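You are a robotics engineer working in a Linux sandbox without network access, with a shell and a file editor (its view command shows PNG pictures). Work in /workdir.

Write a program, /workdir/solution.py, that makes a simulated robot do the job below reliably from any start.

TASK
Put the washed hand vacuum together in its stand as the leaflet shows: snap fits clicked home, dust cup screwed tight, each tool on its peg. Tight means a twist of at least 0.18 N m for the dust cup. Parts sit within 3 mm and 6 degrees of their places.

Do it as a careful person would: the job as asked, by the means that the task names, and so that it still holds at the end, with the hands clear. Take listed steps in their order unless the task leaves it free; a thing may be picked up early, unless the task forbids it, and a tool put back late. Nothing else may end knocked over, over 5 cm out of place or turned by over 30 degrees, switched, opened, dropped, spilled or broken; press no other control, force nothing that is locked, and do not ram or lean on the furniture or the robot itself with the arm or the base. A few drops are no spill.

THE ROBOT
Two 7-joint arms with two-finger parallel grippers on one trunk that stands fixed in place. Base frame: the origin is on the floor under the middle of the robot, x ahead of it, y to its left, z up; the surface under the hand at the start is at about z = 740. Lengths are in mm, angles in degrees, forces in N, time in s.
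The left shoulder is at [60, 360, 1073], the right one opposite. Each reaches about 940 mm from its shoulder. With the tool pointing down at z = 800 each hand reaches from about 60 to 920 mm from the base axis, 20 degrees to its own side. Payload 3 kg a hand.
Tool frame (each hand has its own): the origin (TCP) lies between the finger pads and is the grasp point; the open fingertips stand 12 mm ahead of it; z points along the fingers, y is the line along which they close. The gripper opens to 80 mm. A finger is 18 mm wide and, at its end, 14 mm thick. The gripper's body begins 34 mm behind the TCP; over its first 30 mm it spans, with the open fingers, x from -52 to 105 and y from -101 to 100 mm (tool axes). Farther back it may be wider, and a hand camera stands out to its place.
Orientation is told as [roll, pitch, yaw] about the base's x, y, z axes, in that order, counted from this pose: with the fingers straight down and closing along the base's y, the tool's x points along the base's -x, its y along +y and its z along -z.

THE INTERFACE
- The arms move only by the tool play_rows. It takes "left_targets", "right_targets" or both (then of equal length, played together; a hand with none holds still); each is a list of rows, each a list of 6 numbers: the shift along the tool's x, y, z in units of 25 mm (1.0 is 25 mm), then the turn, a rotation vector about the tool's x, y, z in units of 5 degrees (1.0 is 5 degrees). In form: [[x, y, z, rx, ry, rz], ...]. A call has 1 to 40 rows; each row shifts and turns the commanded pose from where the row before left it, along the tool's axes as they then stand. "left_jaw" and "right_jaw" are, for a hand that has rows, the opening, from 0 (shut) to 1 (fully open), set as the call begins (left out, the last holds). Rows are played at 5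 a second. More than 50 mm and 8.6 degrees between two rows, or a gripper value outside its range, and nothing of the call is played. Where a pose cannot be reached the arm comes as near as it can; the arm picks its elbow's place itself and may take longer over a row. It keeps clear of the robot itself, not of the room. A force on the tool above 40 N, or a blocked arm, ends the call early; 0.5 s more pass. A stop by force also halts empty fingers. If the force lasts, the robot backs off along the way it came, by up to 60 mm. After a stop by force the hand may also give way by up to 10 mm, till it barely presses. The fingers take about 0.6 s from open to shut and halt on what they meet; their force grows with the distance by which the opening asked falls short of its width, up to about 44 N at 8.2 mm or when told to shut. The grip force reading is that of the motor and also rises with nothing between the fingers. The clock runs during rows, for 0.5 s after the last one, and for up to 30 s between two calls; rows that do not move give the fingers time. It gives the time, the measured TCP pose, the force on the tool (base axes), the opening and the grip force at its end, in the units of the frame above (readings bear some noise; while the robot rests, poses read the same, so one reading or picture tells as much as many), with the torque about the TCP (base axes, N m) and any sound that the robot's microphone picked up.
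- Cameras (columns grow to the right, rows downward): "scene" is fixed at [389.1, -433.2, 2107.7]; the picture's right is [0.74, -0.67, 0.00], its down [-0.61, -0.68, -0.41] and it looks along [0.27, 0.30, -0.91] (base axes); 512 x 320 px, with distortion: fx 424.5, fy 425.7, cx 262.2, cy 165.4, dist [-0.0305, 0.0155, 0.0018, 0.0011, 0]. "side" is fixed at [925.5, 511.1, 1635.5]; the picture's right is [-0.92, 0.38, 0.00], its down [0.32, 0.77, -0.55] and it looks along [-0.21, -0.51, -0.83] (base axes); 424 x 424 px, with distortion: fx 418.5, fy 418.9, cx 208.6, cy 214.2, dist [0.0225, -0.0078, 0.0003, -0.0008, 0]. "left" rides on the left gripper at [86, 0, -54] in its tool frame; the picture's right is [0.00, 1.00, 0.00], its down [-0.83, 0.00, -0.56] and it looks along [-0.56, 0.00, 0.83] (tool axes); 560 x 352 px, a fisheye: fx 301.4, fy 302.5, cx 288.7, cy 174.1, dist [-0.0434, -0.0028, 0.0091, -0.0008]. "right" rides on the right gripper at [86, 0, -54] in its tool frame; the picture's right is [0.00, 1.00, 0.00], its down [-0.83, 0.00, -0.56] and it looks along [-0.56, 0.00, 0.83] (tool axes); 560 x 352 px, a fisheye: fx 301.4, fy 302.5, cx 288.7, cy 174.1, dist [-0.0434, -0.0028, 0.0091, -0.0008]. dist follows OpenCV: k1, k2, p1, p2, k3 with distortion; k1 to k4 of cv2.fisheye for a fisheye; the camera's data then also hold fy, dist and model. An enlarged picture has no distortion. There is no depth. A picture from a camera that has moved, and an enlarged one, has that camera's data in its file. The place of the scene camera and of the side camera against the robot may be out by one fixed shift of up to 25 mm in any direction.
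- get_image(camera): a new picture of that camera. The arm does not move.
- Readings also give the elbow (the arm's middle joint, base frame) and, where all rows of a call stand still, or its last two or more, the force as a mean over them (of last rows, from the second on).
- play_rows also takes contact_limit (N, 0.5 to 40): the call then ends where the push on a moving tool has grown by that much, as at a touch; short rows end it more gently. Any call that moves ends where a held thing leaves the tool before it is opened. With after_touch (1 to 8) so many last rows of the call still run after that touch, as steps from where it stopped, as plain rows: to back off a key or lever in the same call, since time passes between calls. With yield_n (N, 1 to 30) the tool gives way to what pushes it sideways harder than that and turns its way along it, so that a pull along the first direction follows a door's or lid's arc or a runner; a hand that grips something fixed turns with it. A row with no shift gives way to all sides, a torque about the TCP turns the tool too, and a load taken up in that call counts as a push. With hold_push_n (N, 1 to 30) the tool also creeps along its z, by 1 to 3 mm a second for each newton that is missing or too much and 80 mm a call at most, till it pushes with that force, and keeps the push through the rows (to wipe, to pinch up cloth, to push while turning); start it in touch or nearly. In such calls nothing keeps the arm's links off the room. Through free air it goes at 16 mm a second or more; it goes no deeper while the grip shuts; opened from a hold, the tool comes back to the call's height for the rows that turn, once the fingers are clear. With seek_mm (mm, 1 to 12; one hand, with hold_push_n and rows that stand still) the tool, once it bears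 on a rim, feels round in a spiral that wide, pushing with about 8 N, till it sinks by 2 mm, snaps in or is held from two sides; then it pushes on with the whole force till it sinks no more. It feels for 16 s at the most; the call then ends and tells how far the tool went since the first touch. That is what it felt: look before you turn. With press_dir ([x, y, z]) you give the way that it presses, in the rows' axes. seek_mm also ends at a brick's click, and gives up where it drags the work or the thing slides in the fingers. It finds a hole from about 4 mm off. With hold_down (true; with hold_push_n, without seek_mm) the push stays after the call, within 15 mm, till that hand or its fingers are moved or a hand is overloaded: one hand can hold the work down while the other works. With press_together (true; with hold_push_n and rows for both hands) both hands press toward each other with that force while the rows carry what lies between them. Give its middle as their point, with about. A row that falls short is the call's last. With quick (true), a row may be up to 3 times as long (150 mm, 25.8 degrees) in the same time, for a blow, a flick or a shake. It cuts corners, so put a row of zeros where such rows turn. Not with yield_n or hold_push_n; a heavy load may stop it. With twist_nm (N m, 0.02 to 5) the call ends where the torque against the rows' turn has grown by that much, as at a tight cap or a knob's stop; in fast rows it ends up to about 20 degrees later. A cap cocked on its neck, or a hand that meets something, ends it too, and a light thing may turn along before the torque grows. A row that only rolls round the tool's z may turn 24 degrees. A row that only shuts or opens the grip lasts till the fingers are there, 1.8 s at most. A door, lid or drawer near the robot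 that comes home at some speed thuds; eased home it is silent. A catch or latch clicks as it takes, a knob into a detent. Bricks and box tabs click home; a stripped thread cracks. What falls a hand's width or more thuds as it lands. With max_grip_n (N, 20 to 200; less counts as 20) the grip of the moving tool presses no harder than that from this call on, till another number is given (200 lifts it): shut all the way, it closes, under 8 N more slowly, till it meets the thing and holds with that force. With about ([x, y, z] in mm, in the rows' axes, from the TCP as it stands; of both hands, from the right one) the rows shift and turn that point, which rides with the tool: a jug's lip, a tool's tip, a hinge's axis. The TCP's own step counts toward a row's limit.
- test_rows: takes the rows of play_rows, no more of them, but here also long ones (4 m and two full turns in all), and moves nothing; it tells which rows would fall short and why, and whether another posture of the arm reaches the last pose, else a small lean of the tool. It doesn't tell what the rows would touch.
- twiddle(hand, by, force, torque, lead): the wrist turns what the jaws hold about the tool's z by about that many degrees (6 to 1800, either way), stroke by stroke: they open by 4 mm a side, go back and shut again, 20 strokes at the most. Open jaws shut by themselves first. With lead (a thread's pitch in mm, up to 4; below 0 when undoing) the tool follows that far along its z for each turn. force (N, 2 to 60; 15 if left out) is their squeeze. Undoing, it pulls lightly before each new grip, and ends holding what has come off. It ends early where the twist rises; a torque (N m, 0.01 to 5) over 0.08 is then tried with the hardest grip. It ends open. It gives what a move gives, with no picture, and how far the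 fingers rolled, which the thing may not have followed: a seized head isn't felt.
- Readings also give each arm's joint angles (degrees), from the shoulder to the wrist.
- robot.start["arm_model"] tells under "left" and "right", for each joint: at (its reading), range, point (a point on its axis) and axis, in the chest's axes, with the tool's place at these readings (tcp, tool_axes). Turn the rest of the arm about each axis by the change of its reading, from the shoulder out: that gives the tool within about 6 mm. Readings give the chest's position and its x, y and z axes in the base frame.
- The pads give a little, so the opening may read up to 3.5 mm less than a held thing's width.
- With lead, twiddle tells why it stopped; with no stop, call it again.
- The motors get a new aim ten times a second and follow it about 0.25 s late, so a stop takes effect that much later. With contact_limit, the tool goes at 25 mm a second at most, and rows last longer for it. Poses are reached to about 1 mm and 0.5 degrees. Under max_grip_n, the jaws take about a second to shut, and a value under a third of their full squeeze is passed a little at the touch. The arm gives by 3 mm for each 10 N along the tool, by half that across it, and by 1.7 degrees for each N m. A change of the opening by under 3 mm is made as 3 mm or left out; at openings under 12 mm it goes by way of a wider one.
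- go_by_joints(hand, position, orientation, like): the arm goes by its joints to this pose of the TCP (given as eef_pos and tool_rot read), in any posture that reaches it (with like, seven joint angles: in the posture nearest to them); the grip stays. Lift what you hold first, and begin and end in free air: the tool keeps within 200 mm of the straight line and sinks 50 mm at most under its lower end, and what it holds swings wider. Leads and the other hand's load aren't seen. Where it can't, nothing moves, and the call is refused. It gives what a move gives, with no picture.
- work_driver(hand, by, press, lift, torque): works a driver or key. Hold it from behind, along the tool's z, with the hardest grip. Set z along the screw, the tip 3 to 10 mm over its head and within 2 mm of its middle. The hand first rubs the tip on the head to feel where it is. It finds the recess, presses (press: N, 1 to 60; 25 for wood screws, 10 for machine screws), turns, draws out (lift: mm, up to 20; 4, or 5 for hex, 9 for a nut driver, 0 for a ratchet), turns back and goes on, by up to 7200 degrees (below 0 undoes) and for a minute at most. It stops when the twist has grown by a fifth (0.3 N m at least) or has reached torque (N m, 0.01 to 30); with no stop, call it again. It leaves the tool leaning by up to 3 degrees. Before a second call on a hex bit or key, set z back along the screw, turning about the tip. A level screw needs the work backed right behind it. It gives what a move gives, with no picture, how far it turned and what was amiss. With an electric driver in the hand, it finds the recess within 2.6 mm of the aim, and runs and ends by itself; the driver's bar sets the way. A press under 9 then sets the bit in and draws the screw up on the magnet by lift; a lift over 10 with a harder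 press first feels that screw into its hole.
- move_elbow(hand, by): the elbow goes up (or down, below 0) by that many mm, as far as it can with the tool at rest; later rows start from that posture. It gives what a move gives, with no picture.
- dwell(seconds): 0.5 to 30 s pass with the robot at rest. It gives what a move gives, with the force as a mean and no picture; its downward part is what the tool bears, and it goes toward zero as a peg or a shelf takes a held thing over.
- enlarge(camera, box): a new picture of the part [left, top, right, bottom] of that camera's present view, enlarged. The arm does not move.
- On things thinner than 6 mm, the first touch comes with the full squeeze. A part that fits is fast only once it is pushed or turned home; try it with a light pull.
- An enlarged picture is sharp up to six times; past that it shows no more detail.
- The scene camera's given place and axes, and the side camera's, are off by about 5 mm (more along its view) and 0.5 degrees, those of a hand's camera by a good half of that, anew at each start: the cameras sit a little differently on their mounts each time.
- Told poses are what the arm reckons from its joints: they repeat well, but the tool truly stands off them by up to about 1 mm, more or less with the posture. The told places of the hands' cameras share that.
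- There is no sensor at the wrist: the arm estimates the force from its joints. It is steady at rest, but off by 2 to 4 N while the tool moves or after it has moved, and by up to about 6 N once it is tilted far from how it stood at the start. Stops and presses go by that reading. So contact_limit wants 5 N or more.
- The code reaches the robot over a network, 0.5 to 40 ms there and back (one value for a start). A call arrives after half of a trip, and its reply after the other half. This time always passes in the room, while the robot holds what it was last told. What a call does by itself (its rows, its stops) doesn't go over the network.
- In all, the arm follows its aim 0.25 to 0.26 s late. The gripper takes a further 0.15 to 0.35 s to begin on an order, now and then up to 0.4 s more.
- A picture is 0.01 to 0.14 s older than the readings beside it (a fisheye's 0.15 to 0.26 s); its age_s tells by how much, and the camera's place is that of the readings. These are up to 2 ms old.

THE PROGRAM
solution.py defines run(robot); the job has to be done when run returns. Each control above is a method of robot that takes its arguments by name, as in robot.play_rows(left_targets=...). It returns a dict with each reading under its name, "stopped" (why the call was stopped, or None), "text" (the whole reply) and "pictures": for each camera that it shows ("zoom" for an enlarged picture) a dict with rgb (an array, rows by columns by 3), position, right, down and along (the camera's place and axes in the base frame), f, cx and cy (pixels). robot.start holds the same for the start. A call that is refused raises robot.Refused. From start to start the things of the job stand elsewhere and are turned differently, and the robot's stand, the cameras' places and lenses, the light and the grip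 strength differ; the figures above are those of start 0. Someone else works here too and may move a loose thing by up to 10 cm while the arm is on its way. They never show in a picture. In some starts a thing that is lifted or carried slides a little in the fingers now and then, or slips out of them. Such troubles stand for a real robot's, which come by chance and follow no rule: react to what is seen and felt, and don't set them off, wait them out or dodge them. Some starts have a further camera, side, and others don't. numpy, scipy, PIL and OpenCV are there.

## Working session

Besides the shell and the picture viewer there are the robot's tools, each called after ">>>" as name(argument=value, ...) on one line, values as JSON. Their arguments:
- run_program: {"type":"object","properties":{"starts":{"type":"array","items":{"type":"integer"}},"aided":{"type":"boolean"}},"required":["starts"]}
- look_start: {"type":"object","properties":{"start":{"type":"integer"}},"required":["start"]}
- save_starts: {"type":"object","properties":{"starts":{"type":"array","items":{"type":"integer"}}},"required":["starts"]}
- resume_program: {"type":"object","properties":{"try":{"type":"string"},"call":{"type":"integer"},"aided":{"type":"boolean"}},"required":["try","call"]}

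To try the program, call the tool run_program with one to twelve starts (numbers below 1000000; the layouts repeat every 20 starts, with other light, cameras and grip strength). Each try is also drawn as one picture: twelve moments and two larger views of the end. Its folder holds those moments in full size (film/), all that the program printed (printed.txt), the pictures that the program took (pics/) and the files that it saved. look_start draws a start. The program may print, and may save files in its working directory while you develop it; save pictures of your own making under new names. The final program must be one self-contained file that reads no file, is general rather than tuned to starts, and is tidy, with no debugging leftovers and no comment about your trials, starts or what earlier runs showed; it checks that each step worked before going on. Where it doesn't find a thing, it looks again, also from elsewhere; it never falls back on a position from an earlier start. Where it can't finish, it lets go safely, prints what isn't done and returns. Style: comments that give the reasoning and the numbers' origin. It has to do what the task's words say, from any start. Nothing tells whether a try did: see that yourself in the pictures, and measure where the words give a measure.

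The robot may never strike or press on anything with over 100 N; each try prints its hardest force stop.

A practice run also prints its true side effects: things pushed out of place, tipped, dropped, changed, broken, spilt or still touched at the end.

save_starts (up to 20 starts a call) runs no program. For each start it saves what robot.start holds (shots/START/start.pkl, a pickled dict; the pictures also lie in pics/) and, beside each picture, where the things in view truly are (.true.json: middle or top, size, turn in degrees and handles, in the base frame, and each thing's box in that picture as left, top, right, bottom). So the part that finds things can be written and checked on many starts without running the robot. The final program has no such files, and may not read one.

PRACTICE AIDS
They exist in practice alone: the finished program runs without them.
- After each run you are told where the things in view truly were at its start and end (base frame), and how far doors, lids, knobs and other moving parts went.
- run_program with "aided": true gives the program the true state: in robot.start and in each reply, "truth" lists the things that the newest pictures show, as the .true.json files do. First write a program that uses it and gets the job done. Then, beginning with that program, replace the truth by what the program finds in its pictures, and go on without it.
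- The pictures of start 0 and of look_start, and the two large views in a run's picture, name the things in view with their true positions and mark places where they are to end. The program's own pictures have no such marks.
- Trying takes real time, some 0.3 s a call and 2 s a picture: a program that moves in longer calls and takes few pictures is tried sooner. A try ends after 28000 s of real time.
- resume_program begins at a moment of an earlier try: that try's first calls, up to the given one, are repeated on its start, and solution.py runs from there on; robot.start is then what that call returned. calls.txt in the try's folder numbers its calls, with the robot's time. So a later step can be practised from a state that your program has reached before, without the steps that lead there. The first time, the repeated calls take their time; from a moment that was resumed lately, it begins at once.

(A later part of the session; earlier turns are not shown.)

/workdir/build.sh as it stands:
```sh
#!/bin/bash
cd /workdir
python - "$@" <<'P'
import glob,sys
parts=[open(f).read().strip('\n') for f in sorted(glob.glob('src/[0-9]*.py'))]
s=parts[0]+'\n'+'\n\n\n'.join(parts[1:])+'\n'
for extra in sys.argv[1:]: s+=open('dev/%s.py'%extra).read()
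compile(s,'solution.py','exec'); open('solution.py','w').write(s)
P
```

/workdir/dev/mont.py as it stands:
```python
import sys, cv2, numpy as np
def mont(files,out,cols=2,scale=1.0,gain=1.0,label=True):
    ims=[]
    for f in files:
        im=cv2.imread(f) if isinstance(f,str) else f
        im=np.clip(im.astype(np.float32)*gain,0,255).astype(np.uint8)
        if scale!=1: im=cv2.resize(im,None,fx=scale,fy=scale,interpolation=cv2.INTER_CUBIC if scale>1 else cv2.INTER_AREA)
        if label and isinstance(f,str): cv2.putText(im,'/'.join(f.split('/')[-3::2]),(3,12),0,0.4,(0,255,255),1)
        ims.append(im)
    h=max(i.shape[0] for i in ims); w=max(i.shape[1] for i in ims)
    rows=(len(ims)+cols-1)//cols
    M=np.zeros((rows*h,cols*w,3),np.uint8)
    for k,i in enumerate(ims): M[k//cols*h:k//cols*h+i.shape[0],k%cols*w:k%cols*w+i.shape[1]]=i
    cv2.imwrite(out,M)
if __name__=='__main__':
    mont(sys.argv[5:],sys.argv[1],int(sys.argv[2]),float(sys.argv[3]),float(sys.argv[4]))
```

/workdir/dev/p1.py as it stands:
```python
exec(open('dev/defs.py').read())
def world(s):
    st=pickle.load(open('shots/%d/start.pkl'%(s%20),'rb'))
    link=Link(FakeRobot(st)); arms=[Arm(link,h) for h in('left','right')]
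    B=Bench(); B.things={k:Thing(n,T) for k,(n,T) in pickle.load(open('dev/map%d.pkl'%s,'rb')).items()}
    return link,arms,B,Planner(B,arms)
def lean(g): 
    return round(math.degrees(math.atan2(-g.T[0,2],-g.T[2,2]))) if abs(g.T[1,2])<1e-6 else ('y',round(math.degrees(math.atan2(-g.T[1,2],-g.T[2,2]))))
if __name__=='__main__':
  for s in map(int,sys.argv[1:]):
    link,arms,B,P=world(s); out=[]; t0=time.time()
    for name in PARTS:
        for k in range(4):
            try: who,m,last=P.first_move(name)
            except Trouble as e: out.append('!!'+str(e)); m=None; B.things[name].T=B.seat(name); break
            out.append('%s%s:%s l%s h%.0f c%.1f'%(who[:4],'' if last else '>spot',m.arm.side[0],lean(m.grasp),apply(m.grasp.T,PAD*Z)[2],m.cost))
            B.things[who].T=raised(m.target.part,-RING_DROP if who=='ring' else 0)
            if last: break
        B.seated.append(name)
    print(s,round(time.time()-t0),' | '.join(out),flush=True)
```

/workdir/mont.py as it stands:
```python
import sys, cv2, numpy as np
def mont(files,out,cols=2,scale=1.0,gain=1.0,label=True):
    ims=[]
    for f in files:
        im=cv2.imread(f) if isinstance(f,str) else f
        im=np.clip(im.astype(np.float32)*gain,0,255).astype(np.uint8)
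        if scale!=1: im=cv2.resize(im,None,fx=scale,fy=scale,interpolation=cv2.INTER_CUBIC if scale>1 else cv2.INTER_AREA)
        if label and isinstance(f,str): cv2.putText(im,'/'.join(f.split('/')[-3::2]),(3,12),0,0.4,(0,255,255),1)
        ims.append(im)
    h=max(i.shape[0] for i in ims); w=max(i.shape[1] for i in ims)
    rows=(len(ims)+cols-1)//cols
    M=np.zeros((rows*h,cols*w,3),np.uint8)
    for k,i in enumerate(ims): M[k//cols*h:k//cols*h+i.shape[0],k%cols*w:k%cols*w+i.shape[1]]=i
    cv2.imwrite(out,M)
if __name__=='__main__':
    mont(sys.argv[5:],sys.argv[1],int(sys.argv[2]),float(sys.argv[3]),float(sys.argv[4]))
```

View /workdir/v/a.png

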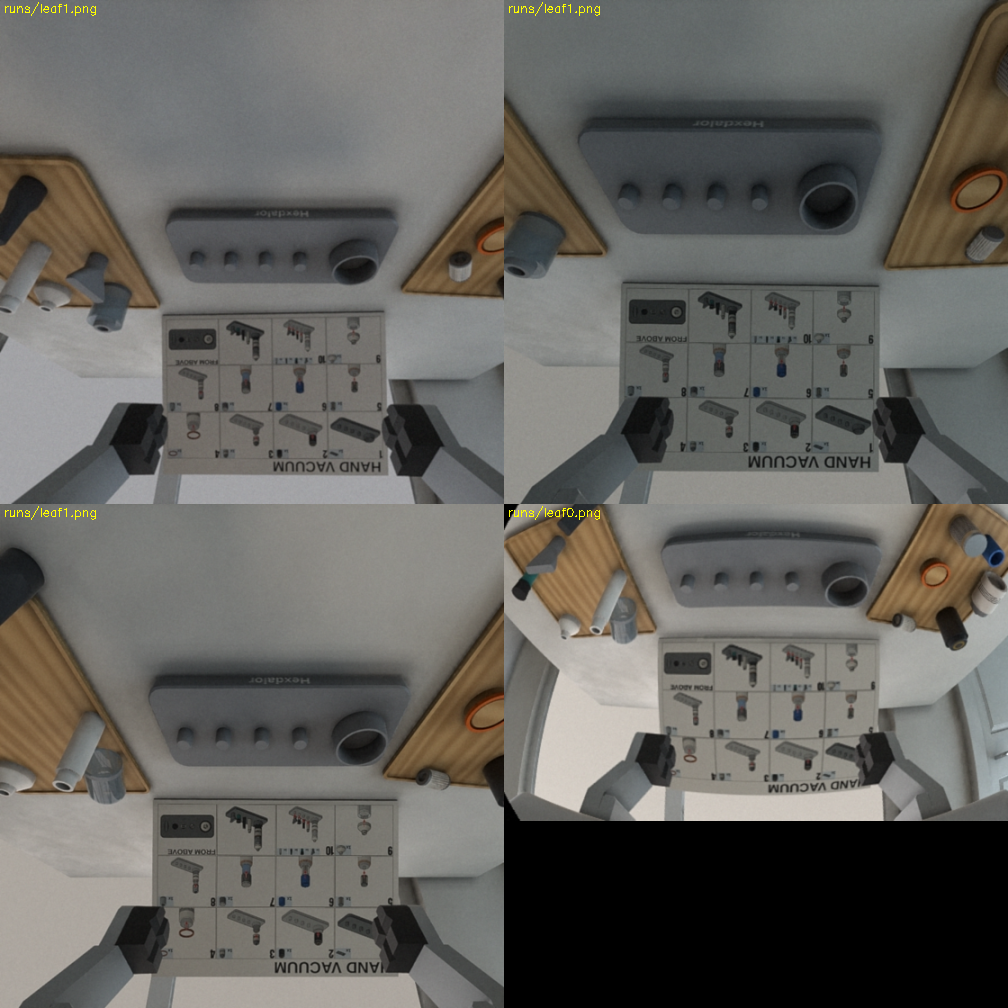

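```bash
cd /workdir && export OMP_NUM_THREADS=1 OPENBLAS_NUM_THREADS=1; (timeout 570 python dev/p2.py 40 60 battery motor ring filter foam strainer > /tmp/pa.txt 2>&1 &) ; timeout 570 python dev/p2.py 40 60 cup cone mattress brush crevice tube > /tmp/pb.txt 2>&1; cut -c1-260 /tmp/pa.txt /tmp/pb.txt
```

```text
  FAIL battery (40, [864.0, 219.0, 771.0], 90, (4.0, 'filter')) [] no hand can get at the battery
  FAIL battery (56, [897.0, 304.0, 765.0], 90, (17.6, 'leaflet')) [] no hand can get at the battery
battery 490s 90/filter:L5.5+L2.5+S1.2 90/S1.8 90/U6.5+S0.1 90/S2.4 90/S1.5 0/S0.0 90/S2.0 0/S0.1 90/motor:U0.1+S1.7 0/S0.5 180/motor:U0.1+L3.0+S1.2 0/S0.0 90/S1.6 0/S0.1 90/motor:U2.2+filter:L5.0+L2.5+S1.2 90/S1.2 0/S0.2 180/filter:L7.2+motor:U1.7+L3.0+S1.2
cup 317s 90/S4.6 142/S4.6 142/L3.2+S1.5 0/S0.4 142/L3.4+S1.1 142/S6.6 142/S3.7 90/S2.3 142/S3.7 142/S3.6 90/S2.8 180/L4.8+S2.4 142/L3.9+S2.4 142/L4.2+S1.2 180/L4.6+S2.5 142/S3.9 90/S1.6 142/S3.9 142/L5.2+S3.5 142/S3.5
cone 237s 120/brush:U0.0+S4.1 120/L4.1+S3.5 180/L4.1+S3.5 0/S1.2 120/mattress:U0.0+L4.5+S3.5 0/S0.3 120/brush:U0.0+L4.4+S3.5 120/L4.1+S3.5 0/S0.3 120/S4.0 180/L4.4+S3.8 120/S4.6 120/mattress:U0.6+L4.3+S3.6 120/S4.9 120/S5.4 120/crevice:U0.1+S5.2 120/L4.1+S3.5 
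```

```bash
cd /workdir && pkill -f p2.py; ./build.sh debug && rm -rf runs/02[5-9]_* runs/03[0-4]_*/pics; cat > dev/stats.py <<'E'
import sys,re,glob,collections,numpy as np
# per-run: troubles, tamps, retries, lowest shares
for d in sorted(glob.glob('runs/%s_start*'%sys.argv[1])):
    L=open(d+'/log.txt').read().splitlines(); low=[]; ev=[]; ctx=''; looks=0; cur=''
    for l in L:
        if l.startswith('>>'):
            w=l.split()
            if ctx=='insert' and looks>2: ev.append('%s:insert looks %d'%(cur,looks))
            if ctx=='secure' and 0: pass
            if w[1]!='press': ctx=w[1]; looks=0
            else: looks=0
            if w[1]=='take': cur=w[2]
            if w[1] in('tamp','put_down'): ev.append(w[1]+':'+(w[2] if w[1]=='tamp' else cur))
        m=re.match(r'   fit (\d+) (\w+) share (\S+)(?:.*err (\[.*?\]))?',l)
        if m:
            if ctx=='insert' and m[2]!=cur: looks+=1
            e=np.linalg.norm(eval(m[4])) if m[4] else 0
            lim=dict(ring=.55,foam=.55,stand=.3).get(m[2],.45)
            if float(m[3])<lim+.06 and e<3: low.append('%s/%s#%s %s'%(ctx,m[2],m[1],m[3]))
        if 'REFUSED' in l: ev.append('REFUSED')
    snd=collections.Counter(w for l in L if 'heard:' in l for w in l.split('heard:')[1].split('[')[0].replace(',',' ').split())
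    print(d[5:],dict(snd),ev,'| low:',', '.join(low))
E
python dev/stats.py 038
```

```text
038_start40 {'snap': 3} ['put_down:crevice', 'put_down:tube'] | low: secure/battery#25 0.41, take/cup#92 0.49
038_start43 {} [] | low: 
038_start44 {'snap': 3} [] | low: search/cup#5 0.50, secure/mattress#158 0.36
038_start49 {'snap': 3} [] | low: secure/foam#62 0.61
038_start51 {'snap': 3} [] | low: secure/ring#43 0.53, secure/foam#66 0.44
038_start55 {'snap': 3} [] | low: 
038_start56 {} [] | low: 
038_start57 {'snap': 3} [] | low: insert/stand#145 0.35, secure/mattress#167 0.48, secure/mattress#168 0.48
038_start58 {'snap': 3} [] | low: search/cup#3 0.48, secure/ring#53 0.49, insert/stand#148 0.35, secure/mattress#167 0.49
038_start59 {} [] | low: 
```

>>> run_program(starts=[43,56,59,201,222,245,266,287,308,330], aided=true)

```text
start 43: the program ran to its end; ended at 1180 s after 666 calls; force stops 0; side effects: none; picture: runs/040_start43/film.png
truly, at the start (base frame, mm): battery pack middle [839.0, 331.0, 780.0], turned -95.0 degrees; sealing ring middle [746.0, 239.0, 760.0], turned -95.0 degrees; foam sleeve middle [656.0, 354.0, 764.0], turned 43.0 degrees; mesh strainer middle [652.0, 284.0, 768.0], turned 47.0 degrees; extension tube middle [778.0, -355.0, 796.0], turned -86.0 degrees; crevice nozzle middle [686.0, -297.0, 788.0], turned -77.0 degrees; dusting brush middle [690.0, -428.0, 772.0], turned -114.0 degrees; mattress nozzle middle [797.0, -285.0, 775.0], turned -79.0 degrees; motor unit middle [736.0, 356.0, 770.0], turned -178.0 degrees; pleated filter middle [801.0, 222.0, 758.0], turned 27.0 degrees; dust cup middle [875.0, -298.0, 782.0], turned -91.0 degrees; nose cone middle [873.0, -398.0, 765.0], turned -91.0 degrees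; vacuum parts tray middle [750.0, 288.0, 751.0], turned -95.0 degrees; nozzle tray middle [789.0, -346.0, 745.0], turned -91.0 degrees; vacuum stand middle [778.0, -30.0, 763.0], turned -90.0 degrees
truly, at the end (base frame, mm): battery pack middle [778.0, 65.0, 794.0], turned 177.0 degrees; sealing ring middle [778.0, 65.0, 876.0], turned -169.0 degrees; foam sleeve middle [777.0, 65.0, 906.0], turned -73.0 degrees; mesh strainer middle [777.0, 64.0, 911.0], turned -11.0 degrees; extension tube middle [778.0, -4.0, 810.0], turned 4.0 degrees; crevice nozzle middle [778.0, -50.0, 802.0], turned 90.0 degrees; dusting brush middle [778.0, -95.0, 786.0], turned -53.0 degrees; mattress nozzle middle [778.0, -139.0, 789.0], turned 90.0 degrees; motor unit middle [778.0, 65.0, 859.0], turned -7.0 degrees; pleated filter middle [778.0, 65.0, 908.0], turned 42.0 degrees; dust cup middle [778.0, 65.0, 914.0], turned -126.0 degrees; nose cone middle [778.0, 65.0, 960.0], turned -61.0 degrees
the motor isn't where it was
The vacuum is put together.

start 56: the program ran to its end; ended at 1109 s after 625 calls; force stops 0; side effects: none; picture: runs/040_start56/film.png
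truly, at the start (base frame, mm): battery pack middle [742.0, 369.0, 780.0], turned 175.0 degrees; sealing ring middle [630.0, 280.0, 760.0], turned -96.0 degrees; foam sleeve middle [573.0, 345.0, 764.0], turned -70.0 degrees; mesh strainer middle [541.0, 411.0, 768.0], turned 76.0 degrees; extension tube middle [621.0, -228.0, 796.0], turned -166.0 degrees; crevice nozzle middle [801.0, -173.0, 782.0], turned 137.0 degrees; dusting brush middle [620.0, -332.0, 772.0], turned 64.0 degrees; mattress nozzle middle [556.0, -237.0, 775.0], turned -56.0 degrees; motor unit middle [674.0, 382.0, 770.0], turned -28.0 degrees; pleated filter middle [736.0, 244.0, 758.0], turned -79.0 degrees; dust cup middle [722.0, -256.0, 770.0], turned -124.0 degrees; nose cone middle [696.0, -355.0, 765.0], turned 125.0 degrees; vacuum parts tray middle [635.0, 329.0, 751.0], turned -96.0 degrees; vacuum stand middle [678.0, 20.0, 763.0], turned -90.0 degrees; nozzle tray middle [653.0, -280.0, 745.0], turned -91.0 degrees
truly, at the end (base frame, mm): battery pack middle [679.0, 116.0, 794.0], turned 141.0 degrees; sealing ring middle [679.0, 115.0, 876.0], turned -112.0 degrees; foam sleeve middle [678.0, 116.0, 906.0], turned -105.0 degrees; mesh strainer middle [679.0, 115.0, 911.0], turned 44.0 degrees; extension tube middle [678.0, 45.0, 810.0], turned -91.0 degrees; crevice nozzle middle [678.0, 1.0, 802.0], turned -90.0 degrees; dusting brush middle [678.0, -45.0, 786.0], turned 94.0 degrees; mattress nozzle middle [678.0, -90.0, 789.0], turned 90.0 degrees; motor unit middle [679.0, 116.0, 859.0], turned 62.0 degrees; pleated filter middle [679.0, 116.0, 908.0], turned 82.0 degrees; dust cup middle [679.0, 116.0, 914.0], turned -91.0 degrees; nose cone middle [679.0, 116.0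, 960.0], turned 170.0 degrees; vacuum parts tray middle [635.0, 329.0, 751.0], turned -96.0 degrees; nozzle tray middle [653.0, -280.0, 745.0], turned -91.0 degrees
the motor isn't where it was
The vacuum is put together.

start 59: the program ran to its end; ended at 1595 s after 907 calls; force stops 0; side effects: none; picture: runs/040_start59/film.png
truly, at the start (base frame, mm): battery pack middle [788.0, 380.0, 780.0], turned 0.0 degrees; sealing ring middle [703.0, 270.0, 760.0], turned -90.0 degrees; foam sleeve middle [640.0, 408.0, 764.0], turned 8.0 degrees; mesh strainer middle [630.0, 313.0, 768.0], turned 103.0 degrees; extension tube middle [674.0, -290.0, 796.0], turned -120.0 degrees; crevice nozzle middle [731.0, -273.0, 788.0], turned -134.0 degrees; dusting brush middle [625.0, -367.0, 772.0], turned 15.0 degrees; mattress nozzle middle [613.0, -302.0, 775.0], turned -121.0 degrees; motor unit middle [714.0, 370.0, 770.0], turned 108.0 degrees; pleated filter middle [773.0, 278.0, 758.0], turned 163.0 degrees; dust cup middle [674.0, -203.0, 770.0], turned -68.0 degrees; nose cone middle [787.0, -335.0, 765.0], turned -94.0 degrees; nozzle tray middle [705.0, -280.0, 745.0], turned -94.0 degrees; vacuum parts tray middle [703.0, 320.0, 751.0], turned -90.0 degrees; vacuum stand middle [728.0, 20.0, 763.0], turned -90.0 degrees
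truly, at the end (base frame, mm): battery pack middle [727.0, 115.0, 794.0], turned -68.0 degrees; sealing ring middle [726.0, 115.0, 876.0], turned -174.0 degrees; foam sleeve middle [727.0, 115.0, 906.0], turned -58.0 degrees; mesh strainer middle [727.0, 114.0, 911.0], turned 36.0 degrees; extension tube middle [728.0, 46.0, 810.0], turned -45.0 degrees; crevice nozzle middle [728.0, 0.0, 802.0], turned -90.0 degrees; dusting brush middle [728.0, -45.0, 786.0], turned 74.0 degrees; mattress nozzle middle [728.0, -90.0, 789.0], turned -90.0 degrees; motor unit middle [727.0, 115.0, 859.0], turned -132.0 degrees; pleated filter middle [727.0, 115.0, 908.0], turned 16.0 degrees; dust cup middle [727.0, 115.0, 914.0], turned 37.0 degrees; nose cone middle [727.0, 115.0, 960.0], turned -64.0 degrees; vacuum parts tray middle [703.0, 320.0, 751.0], turned -90.0 degrees; nozzle tray middle [705.0, -280.0, 745.0], turned -94.0 degrees
the motor isn't where it was
the motor slipped out of the fingers
the left arm was stopped in row 5 (left hand): the force on the tool changed by as much as was asked; the commanded pose now lies on the row's line, as far along as the tool got
the motor isn't where it was
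The vacuum is put together.

start 201: the program ran to its end; ended at 939 s after 533 calls; force stops 0; side effects: none; picture: runs/040_start201/film.png
truly, at the start (base frame, mm): battery pack middle [729.0, 269.0, 780.0], turned 9.0 degrees; sealing ring middle [633.0, 156.0, 760.0], turned -94.0 degrees; foam sleeve middle [550.0, 277.0, 764.0], turned 79.0 degrees; mesh strainer middle [528.0, 221.0, 768.0], turned 22.0 degrees; extension tube middle [645.0, -529.0, 796.0], turned 168.0 degrees; crevice nozzle middle [562.0, -393.0, 788.0], turned -64.0 degrees; dusting brush middle [624.0, -472.0, 772.0], turned -64.0 degrees; mattress nozzle middle [649.0, -379.0, 775.0], turned 37.0 degrees; motor unit middle [640.0, 255.0, 787.0], turned -94.0 degrees; pleated filter middle [749.0, 193.0, 758.0], turned -119.0 degrees; dust cup middle [716.0, -371.0, 770.0], turned -38.0 degrees; nose cone middle [752.0, -510.0, 765.0], turned 92.0 degrees; vacuum parts tray middle [637.0, 205.0, 751.0], turned -94.0 degrees; vacuum stand middle [678.0, -130.0, 763.0], turned -90.0 degrees; nozzle tray middle [666.0, -441.0, 745.0], turned -84.0 degrees
truly, at the end (base frame, mm): battery pack middle [678.0, -35.0, 794.0], turned -7.0 degrees; sealing ring middle [677.0, -35.0, 876.0], turned -94.0 degrees; foam sleeve middle [678.0, -36.0, 906.0], turned 16.0 degrees; mesh strainer middle [678.0, -35.0, 911.0], turned -9.0 degrees; extension tube middle [678.0, -105.0, 810.0], turned 139.0 degrees; crevice nozzle middle [678.0, -150.0, 802.0], turned 90.0 degrees; dusting brush middle [678.0, -195.0, 786.0], turned -79.0 degrees; mattress nozzle middle [678.0, -240.0, 789.0], turned 90.0 degrees; motor unit middle [678.0, -35.0, 859.0], turned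 -110.0 degrees; pleated filter middle [678.0, -35.0, 908.0], turned 86.0 degrees; dust cup middle [678.0, -35.0, 914.0], turned -89.0 degrees; nose cone middle [678.0, -35.0, 960.0], turned 136.0 degrees; nozzle tray middle [666.0, -441.0, 745.0], turned -84.0 degrees; vacuum parts tray middle [636.0, 206.0, 751.0], turned -94.0 degrees
The vacuum is put together.

start 222: the program ran to its end; ended at 1198 s after 692 calls; force stops 0; side effects: none; picture: runs/040_start222/film.png
truly, at the start (base frame, mm): battery pack middle [729.0, 393.0, 780.0], turned -137.0 degrees; sealing ring middle [633.0, 319.0, 760.0], turned -85.0 degrees; foam sleeve middle [540.0, 411.0, 764.0], turned -85.0 degrees; mesh strainer middle [565.0, 348.0, 768.0], turned -67.0 degrees; extension tube middle [683.0, -294.0, 796.0], turned -95.0 degrees; crevice nozzle middle [755.0, -212.0, 788.0], turned -156.0 degrees; dusting brush middle [552.0, -317.0, 772.0], turned -24.0 degrees; mattress nozzle middle [627.0, -218.0, 775.0], turned -136.0 degrees; motor unit middle [605.0, 435.0, 770.0], turned -4.0 degrees; pleated filter middle [578.0, 281.0, 758.0], turned 174.0 degrees; dust cup middle [723.0, -152.0, 770.0], turned -63.0 degrees; nose cone middle [550.0, -198.0, 765.0], turned 102.0 degrees; vacuum parts tray middle [629.0, 369.0, 751.0], turned -85.0 degrees; vacuum stand middle [678.0, 70.0, 763.0], turned -90.0 degrees
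truly, at the end (base frame, mm): battery pack middle [678.0, 164.0, 794.0], turned -176.0 degrees; sealing ring middle [678.0, 165.0, 876.0], turned -126.0 degrees; foam sleeve middle [678.0, 165.0, 906.0], turned -122.0 degrees; mesh strainer middle [679.0, 165.0, 911.0], turned -106.0 degrees; extension tube middle [678.0, 95.0, 810.0], turned -19.0 degrees; crevice nozzle middle [678.0, 50.0, 802.0], turned -90.0 degrees; dusting brush middle [678.0, 5.0, 786.0], turned 35.0 degrees; mattress nozzle middle [678.0, -40.0, 789.0], turned -91.0 degrees; motor unit middle [678.0, 164.0, 859.0], turned 71.0 degrees; pleated filter middle [678.0, 164.0, 908.0], turned 39.0 degrees; dust cup middle [678.0, 164.0, 914.0], turned -102.0 degrees; nose cone middle [678.0, 164.0, 960.0], turned 147.0 degrees; vacuum parts tray middle [629.0, 369.0, 751.0], turned -85.0 degrees; nozzle tray middle [653.0, -230.0, 745.0], turned -90.0 degrees
the motor isn't where it was
the motor slipped out of the fingers
The vacuum is put together.

start 245: the program ran to its end; ended at 933 s after 524 calls; force stops 0; side effects: none; picture: runs/040_start245/film.png
truly, at the start (base frame, mm): battery pack middle [812.0, 320.0, 780.0], turned -122.0 degrees; sealing ring middle [717.0, 221.0, 760.0], turned -89.0 degrees; foam sleeve middle [653.0, 335.0, 764.0], turned -4.0 degrees; mesh strainer middle [609.0, 207.0, 768.0], turned -56.0 degrees; extension tube middle [694.0, -436.0, 796.0], turned 168.0 degrees; crevice nozzle middle [601.0, -368.0, 788.0], turned -43.0 degrees; dusting brush middle [619.0, -428.0, 772.0], turned -176.0 degrees; mattress nozzle middle [720.0, -377.0, 775.0], turned 64.0 degrees; motor unit middle [716.0, 321.0, 787.0], turned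 -89.0 degrees; pleated filter middle [830.0, 200.0, 758.0], turned 62.0 degrees; dust cup middle [801.0, -328.0, 782.0], turned -89.0 degrees; nose cone middle [821.0, -441.0, 765.0], turned 17.0 degrees; vacuum stand middle [728.0, -80.0, 763.0], turned -90.0 degrees; vacuum parts tray middle [717.0, 271.0, 751.0], turned -89.0 degrees; nozzle tray middle [717.0, -379.0, 745.0], turned -89.0 degrees
truly, at the end (base frame, mm): battery pack middle [728.0, 16.0, 794.0], turned -137.0 degrees; sealing ring middle [728.0, 16.0, 876.0], turned -104.0 degrees; foam sleeve middle [728.0, 16.0, 906.0], turned -35.0 degrees; mesh strainer middle [728.0, 16.0, 911.0], turned -71.0 degrees; extension tube middle [728.0, -54.0, 810.0], turned -87.0 degrees; crevice nozzle middle [728.0, -100.0, 802.0], turned 90.0 degrees; dusting brush middle [728.0, -145.0, 786.0], turned -86.0 degrees; mattress nozzle middle [728.0, -190.0, 789.0], turned 90.0 degrees; motor unit middle [728.0, 16.0, 859.0], turned -119.0 degrees; pleated filter middle [728.0, 16.0, 908.0], turned 82.0 degrees; dust cup middle [728.0, 16.0, 914.0], turned -64.0 degrees; nose cone middle [728.0, 16.0, 960.0], turned 32.0 degrees; nozzle tray middle [717.0, -379.0, 745.0], turned -89.0 degrees
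The vacuum is put together.

start 266: the program ran to its end; ended at 1042 s after 580 calls; force stops 0; side effects: none; picture: runs/040_start266/film.png
truly, at the start (base frame, mm): battery pack middle [754.0, 281.0, 780.0], turned -85.0 degrees; sealing ring middle [678.0, 173.0, 760.0], turned -85.0 degrees; foam sleeve middle [780.0, 228.0, 764.0], turned 94.0 degrees; mesh strainer middle [579.0, 200.0, 768.0], turned 0.0 degrees; extension tube middle [669.0, -325.0, 796.0], turned -95.0 degrees; crevice nozzle middle [548.0, -304.0, 788.0], turned -15.0 degrees; dusting brush middle [586.0, -467.0, 772.0], turned 102.0 degrees; mattress nozzle middle [607.0, -383.0, 775.0], turned 151.0 degrees; motor unit middle [688.0, 256.0, 771.0], turned 5.0 degrees; pleated filter middle [658.0, 308.0, 758.0], turned -100.0 degrees; dust cup middle [727.0, -350.0, 770.0], turned -106.0 degrees; nose cone middle [682.0, -461.0, 765.0], turned -136.0 degrees; vacuum parts tray middle [674.0, 223.0, 751.0], turned -85.0 degrees; vacuum stand middle [678.0, -80.0, 763.0], turned -90.0 degrees; nozzle tray middle [633.0, -396.0, 745.0], turned -92.0 degrees; vacuum leaflet middle [954.0, -67.0, 873.0], turned -94.0 degrees
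truly, at the end (base frame, mm): battery pack middle [678.0, 16.0, 794.0], turned -106.0 degrees; sealing ring middle [678.0, 16.0, 876.0], turned -92.0 degrees; foam sleeve middle [678.0, 15.0, 906.0], turned 68.0 degrees; mesh strainer middle [678.0, 15.0, 911.0], turned -25.0 degrees; extension tube middle [678.0, -55.0, 810.0], turned -140.0 degrees; crevice nozzle middle [678.0, -100.0, 802.0], turned 90.0 degrees; dusting brush middle [678.0, -145.0, 786.0], turned 178.0 degrees; mattress nozzle middle [678.0, -189.0, 789.0], turned 90.0 degrees; motor unit middle [678.0, 16.0, 859.0], turned 146.0 degrees; pleated filter middle [678.0, 16.0, 908.0], turned 87.0 degrees; dust cup middle [678.0, 16.0, 914.0], turned -95.0 degrees; nose cone middle [678.0, 16.0, 960.0], turned -92.0 degrees; nozzle tray middle [633.0, -396.0, 745.0], turned -92.0 degrees
the brush isn't where it was
The vacuum is put together.

start 287: the program ran to its end; ended at 1092 s after 624 calls; force stops 0; side effects: none; picture: runs/040_start287/film.png
truly, at the start (base frame, mm): battery pack middle [740.0, 366.0, 780.0], turned -91.0 degrees; sealing ring middle [654.0, 267.0, 760.0], turned -91.0 degrees; foam sleeve middle [543.0, 387.0, 764.0], turned 73.0 degrees; mesh strainer middle [583.0, 284.0, 768.0], turned -116.0 degrees; extension tube middle [609.0, -341.0, 796.0], turned 91.0 degrees; crevice nozzle middle [648.0, -277.0, 788.0], turned -119.0 degrees; dusting brush middle [547.0, -357.0, 772.0], turned 85.0 degrees; mattress nozzle middle [641.0, -200.0, 775.0], turned 81.0 degrees; motor unit middle [623.0, 367.0, 770.0], turned -40.0 degrees; pleated filter middle [719.0, 247.0, 758.0], turned 50.0 degrees; dust cup middle [727.0, -257.0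, 770.0], turned -127.0 degrees; nose cone middle [692.0, -361.0, 765.0], turned 84.0 degrees; vacuum parts tray middle [655.0, 317.0, 751.0], turned -91.0 degrees; nozzle tray middle [650.0, -288.0, 745.0], turned -92.0 degrees; vacuum stand middle [678.0, 20.0, 763.0], turned -90.0 degrees
truly, at the end (base frame, mm): battery pack middle [678.0, 116.0, 794.0], turned -136.0 degrees; sealing ring middle [678.0, 116.0, 876.0], turned -139.0 degrees; foam sleeve middle [678.0, 115.0, 906.0], turned 29.0 degrees; mesh strainer middle [679.0, 115.0, 911.0], turned -149.0 degrees; extension tube middle [678.0, 45.0, 810.0], turned -179.0 degrees; crevice nozzle middle [678.0, 0.0, 802.0], turned -90.0 degrees; dusting brush middle [678.0, -45.0, 786.0], turned 175.0 degrees; mattress nozzle middle [678.0, -90.0, 789.0], turned 89.0 degrees; motor unit middle [678.0, 116.0, 859.0], turned -136.0 degrees; pleated filter middle [678.0, 116.0, 908.0], turned 104.0 degrees; dust cup middle [678.0, 116.0, 914.0], turned -157.0 degrees; nose cone middle [678.0, 116.0, 960.0], turned 8.0 degrees; vacuum parts tray middle [655.0, 317.0, 751.0], turned -91.0 degrees; nozzle tray middle [650.0, -288.0, 745.0], turned -92.0 degrees
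the motor isn't where it was
The vacuum is put together.

start 308: the program ran to its end; ended at 1046 s after 601 calls; force stops 0; side effects: none; picture: runs/040_start308/film.png
truly, at the start (base frame, mm): battery pack middle [776.0, 239.0, 780.0], turned -89.0 degrees; sealing ring middle [693.0, 138.0, 760.0], turned -89.0 degrees; foam sleeve middle [589.0, 236.0, 764.0], turned -143.0 degrees; mesh strainer middle [582.0, 176.0, 768.0], turned -178.0 degrees; extension tube middle [702.0, -438.0, 796.0], turned 24.0 degrees; crevice nozzle middle [716.0, -361.0, 788.0], turned 172.0 degrees; dusting brush middle [591.0, -499.0, 772.0], turned 14.0 degrees; mattress nozzle middle [730.0, -516.0, 775.0], turned -179.0 degrees; motor unit middle [691.0, 238.0, 787.0], turned -89.0 degrees; pleated filter middle [777.0, 118.0, 758.0], turned 47.0 degrees; dust cup middle [773.0, -402.0, 770.0], turned 18.0 degrees; nose cone middle [792.0, -480.0, 765.0], turned -91.0 degrees; vacuum stand middle [728.0, -130.0, 763.0], turned -90.0 degrees; vacuum parts tray middle [692.0, 188.0, 751.0], turned -89.0 degrees; nozzle tray middle [708.0, -430.0, 745.0], turned -91.0 degrees
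truly, at the end (base frame, mm): battery pack middle [728.0, -35.0, 794.0], turned -107.0 degrees; sealing ring middle [728.0, -35.0, 876.0], turned -108.0 degrees; foam sleeve middle [728.0, -35.0, 906.0], turned -162.0 degrees; mesh strainer middle [729.0, -35.0, 911.0], turned 165.0 degrees; extension tube middle [728.0, -104.0, 810.0], turned 131.0 degrees; crevice nozzle middle [728.0, -149.0, 802.0], turned -90.0 degrees; dusting brush middle [728.0, -195.0, 786.0], turned 89.0 degrees; mattress nozzle middle [728.0, -240.0, 789.0], turned 89.0 degrees; motor unit middle [728.0, -35.0, 859.0], turned -107.0 degrees; pleated filter middle [728.0, -35.0, 908.0], turned 83.0 degrees; dust cup middle [728.0, -35.0, 914.0], turned -90.0 degrees; nose cone middle [728.0, -35.0, 960.0], turned -61.0 degrees; nozzle tray middle [708.0, -430.0, 745.0], turned -91.0 degrees
the foam isn't where it was
The vacuum is put together.

start 330: the program ran to its end; ended at 1096 s after 622 calls; force stops 0; side effects: none; picture: runs/040_start330/film.png
truly, at the start (base frame, mm): battery pack middle [838.0, 370.0, 780.0], turned -90.0 degrees; sealing ring middle [753.0, 270.0, 760.0], turned -90.0 degrees; foam sleeve middle [658.0, 343.0, 764.0], turned 151.0 degrees; mesh strainer middle [677.0, 262.0, 768.0], turned -128.0 degrees; extension tube middle [702.0, -275.0, 796.0], turned -152.0 degrees; crevice nozzle middle [650.0, -186.0, 788.0], turned 35.0 degrees; dusting brush middle [771.0, -289.0, 772.0], turned -178.0 degrees; mattress nozzle middle [627.0, -263.0, 775.0], turned 118.0 degrees; motor unit middle [758.0, 386.0, 770.0], turned 139.0 degrees; pleated filter middle [820.0, 240.0, 758.0], turned -17.0 degrees; dust cup middle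 [790.0, -214.0, 770.0], turned -120.0 degrees; nose cone middle [850.0, -294.0, 765.0], turned -81.0 degrees; nozzle tray middle [744.0, -271.0, 745.0], turned -86.0 degrees; vacuum stand middle [778.0, 20.0, 763.0], turned -90.0 degrees; vacuum parts tray middle [753.0, 320.0, 751.0], turned -90.0 degrees
truly, at the end (base frame, mm): battery pack middle [778.0, 115.0, 794.0], turned -106.0 degrees; sealing ring middle [778.0, 115.0, 876.0], turned -91.0 degrees; foam sleeve middle [778.0, 115.0, 906.0], turned 134.0 degrees; mesh strainer middle [779.0, 115.0, 911.0], turned -129.0 degrees; extension tube middle [778.0, 45.0, 810.0], turned -92.0 degrees; crevice nozzle middle [778.0, 0.0, 802.0], turned -90.0 degrees; dusting brush middle [778.0, -45.0, 786.0], turned -149.0 degrees; mattress nozzle middle [778.0, -90.0, 789.0], turned 89.0 degrees; motor unit middle [778.0, 115.0, 859.0], turned 37.0 degrees; pleated filter middle [778.0, 115.0, 908.0], turned 80.0 degrees; dust cup middle [778.0, 115.0, 914.0], turned -88.0 degrees; nose cone middle [778.0, 115.0, 960.0], turned -66.0 degrees
the motor isn't where it was
The vacuum is put together.
```

```bash
cd /workdir && R=runs/040_start59; python dev/mont.py v/a.png 4 0.62 1.0 $R/fit028.jpg $R/fit029.jpg $R/fit030.jpg $R/fit033.jpg $R/fit034.jpg $R/fit036.jpg $R/fit037.jpg $R/fit042.jpg; grep REFUSED $R/log.txt | cut -c1-500; sed -n 526,536p $R/log.txt | cut -c1-200; sed -n 414,425p $R/log.txt | cut -c1-200; ls $R | grep state
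```

```text
451 go_by_joints REFUSED go_by_joints was refused: it found no way there; nothing moved {'hand': 'left', 'position': [837.0835313107195, 419.1265298856062, 975.9671817405911], 'orientation': [-49.16996927202166, 28.610791595167193, 115.00255956195805], 'like': [-26.971786330090765, 45.877430141288926, 40.83564542739572, 92.08986476244854, 64.33097065553292, -23.0, 42.938314283596924]}
447 play l n4 [757.2, 312.6, 776.2] [2.9, 40.7, 178.2] F [-2.1, 0.8, -0.6] Tz -0.12 w 47.7 28.3 
448 play l n10 [756.9, 312.7, 789.3] [2.9, 40.6, 178.2] F [-0.9, -1.1, -3.9] Tz 0.01 w 47.7 28.3 
449 play l n9 [756.9, 312.5, 906.2] [2.9, 40.6, 178.2] F [-1.0, -1.9, -3.7] Tz 0.1 w 47.7 27.8 
   fit 45 motor share 0.92 at [758.0, 312.3, 901.7] tilt 90.8 moved [0.2, 0.0, 0.0] 0.2 deg | truth [758.0, 312.0, 900.0] 91 err [-0.0, 0.3, 1.7]
>> insert left cpu 127
451 go_by_joints REFUSED go_by_joints was refused: it found no way there; nothing moved {'hand': 'left', 'position': [837.0835313107195, 419.1265298856062, 975.9671817405911], 'orientation': [-49.1699
452 play l n12 [837.4, 419.1, 975.9] [-49.2, 28.7, 115.2] F [1.1, 1.0, -2.5] Tz -0.39 w 47.7 27.7 
453 go_b l n0 [847.3, 317.6, 956.0] [-56.5, -3.7, 67.0] F [-0.5, -1.6, -4.1] Tz -0.09 w 47.7 28.2  [0.0, -1.0, -2.0, 2.0, -12.0, -0.0, 12.0]
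454 go_b l n0 [805.1, 205.0, 940.9] [-45.3, -35.1, 16.8] F [-0.9, -0.1, -3.6] Tz -0.07 w 47.7 27.6 
455 go_b l n0 [725.1, 119.2, 932.7] [0.0, -50.4, -60.0] F [-1.3, -0.7, -2.6] Tz -0.01 w 47.7 27.4 
456 play l n3 [725.8, 119.6, 932.3] [-0.2, -50.3, -59.8] F [-0.3, 0.3, -2.9] Tz -0.14 w 47.7 27.5 
350 go_b r n0 [501.8, -390.6, 1050.7] [1.0, -0.1, 0.2] F [-0.1, 0.6, -1.1] Tz 0.05 w 79.9 0.2 
351 go_b r n0 [419.1, -420.4, 1060.5] [0.4, -0.3, 0.2] F [-1.0, -0.2, -0.6] Tz 0.07 w 79.9 0.1 
352 play r n3 [419.5, -420.0, 1060.2] [0.0, -0.1, 0.2] F [-1.0, 0.0, -0.6] Tz 0.02 w 79.9 0.0 
353 play l n4 [420.2, 419.9, 1060.1] [0.0, 0.0, -0.1] F [-0.3, 0.0, 0.8] Tz -0.1 w 58.8 0.0 
354 go_b l n0 [529.4, 415.1, 1054.4] [5.6, 8.5, -22.7] F [-1.1, -0.4, 1.0] Tz -0.05 w 58.8 0.0 
355 go_b l n0 [635.8, 387.8, 1000.8] [5.9, 19.4, -45.5] F [-1.6, 0.8, 0.6] Tz -0.21 w 58.8 0.0 
356 go_b l n0 [717.2, 342.8, 906.7] [0.0, 29.2, -70.3] F [-0.8, -0.2, 0.6] Tz -0.2 w 58.8 0.1 
357 play l n3 [716.7, 342.9, 906.0] [0.0, 29.2, -70.3] F [-1.4, -0.4, 1.2] Tz -0.27 w 58.8 0.0 
   fit 36 motor share 0.62 at [717.9, 341.8, 771.4] tilt 88.3 moved [1.0, -1.0, 0.4] 1.1 deg | truth [709.0, 368.0, 771.0] 90 err [8.9, -26.2, 0.4]
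359 play l n8 [717.6, 342.0, 808.3] [0.2, 28.2, -70.2] F [-1.3, 0.2, -0.3] Tz -0.1 w 58.8 0.0 
   fit 37 motor share 0.05 at [718.2, 342.0, 771.4] tilt 88.1 moved [0.2, 0.2, -0.0] 0.7 deg | truth [758.0, 313.0, 770.0] 91 err [-39.8, 29.0, 1.4]
!! TROUBLE in take the motor isn't where it was
state0088.pkl
state0112.pkl
state0182.pkl
state0263.pkl
state0349.pkl
state0437.pkl
state0472.pkl
state0513.pkl
state0579.pkl
state0611.pkl
state0636.pkl
state0663.pkl
state0746.pkl
state0779.pkl
state0805.pkl
state0830.pkl
state0853.pkl
state0880.pkl
```

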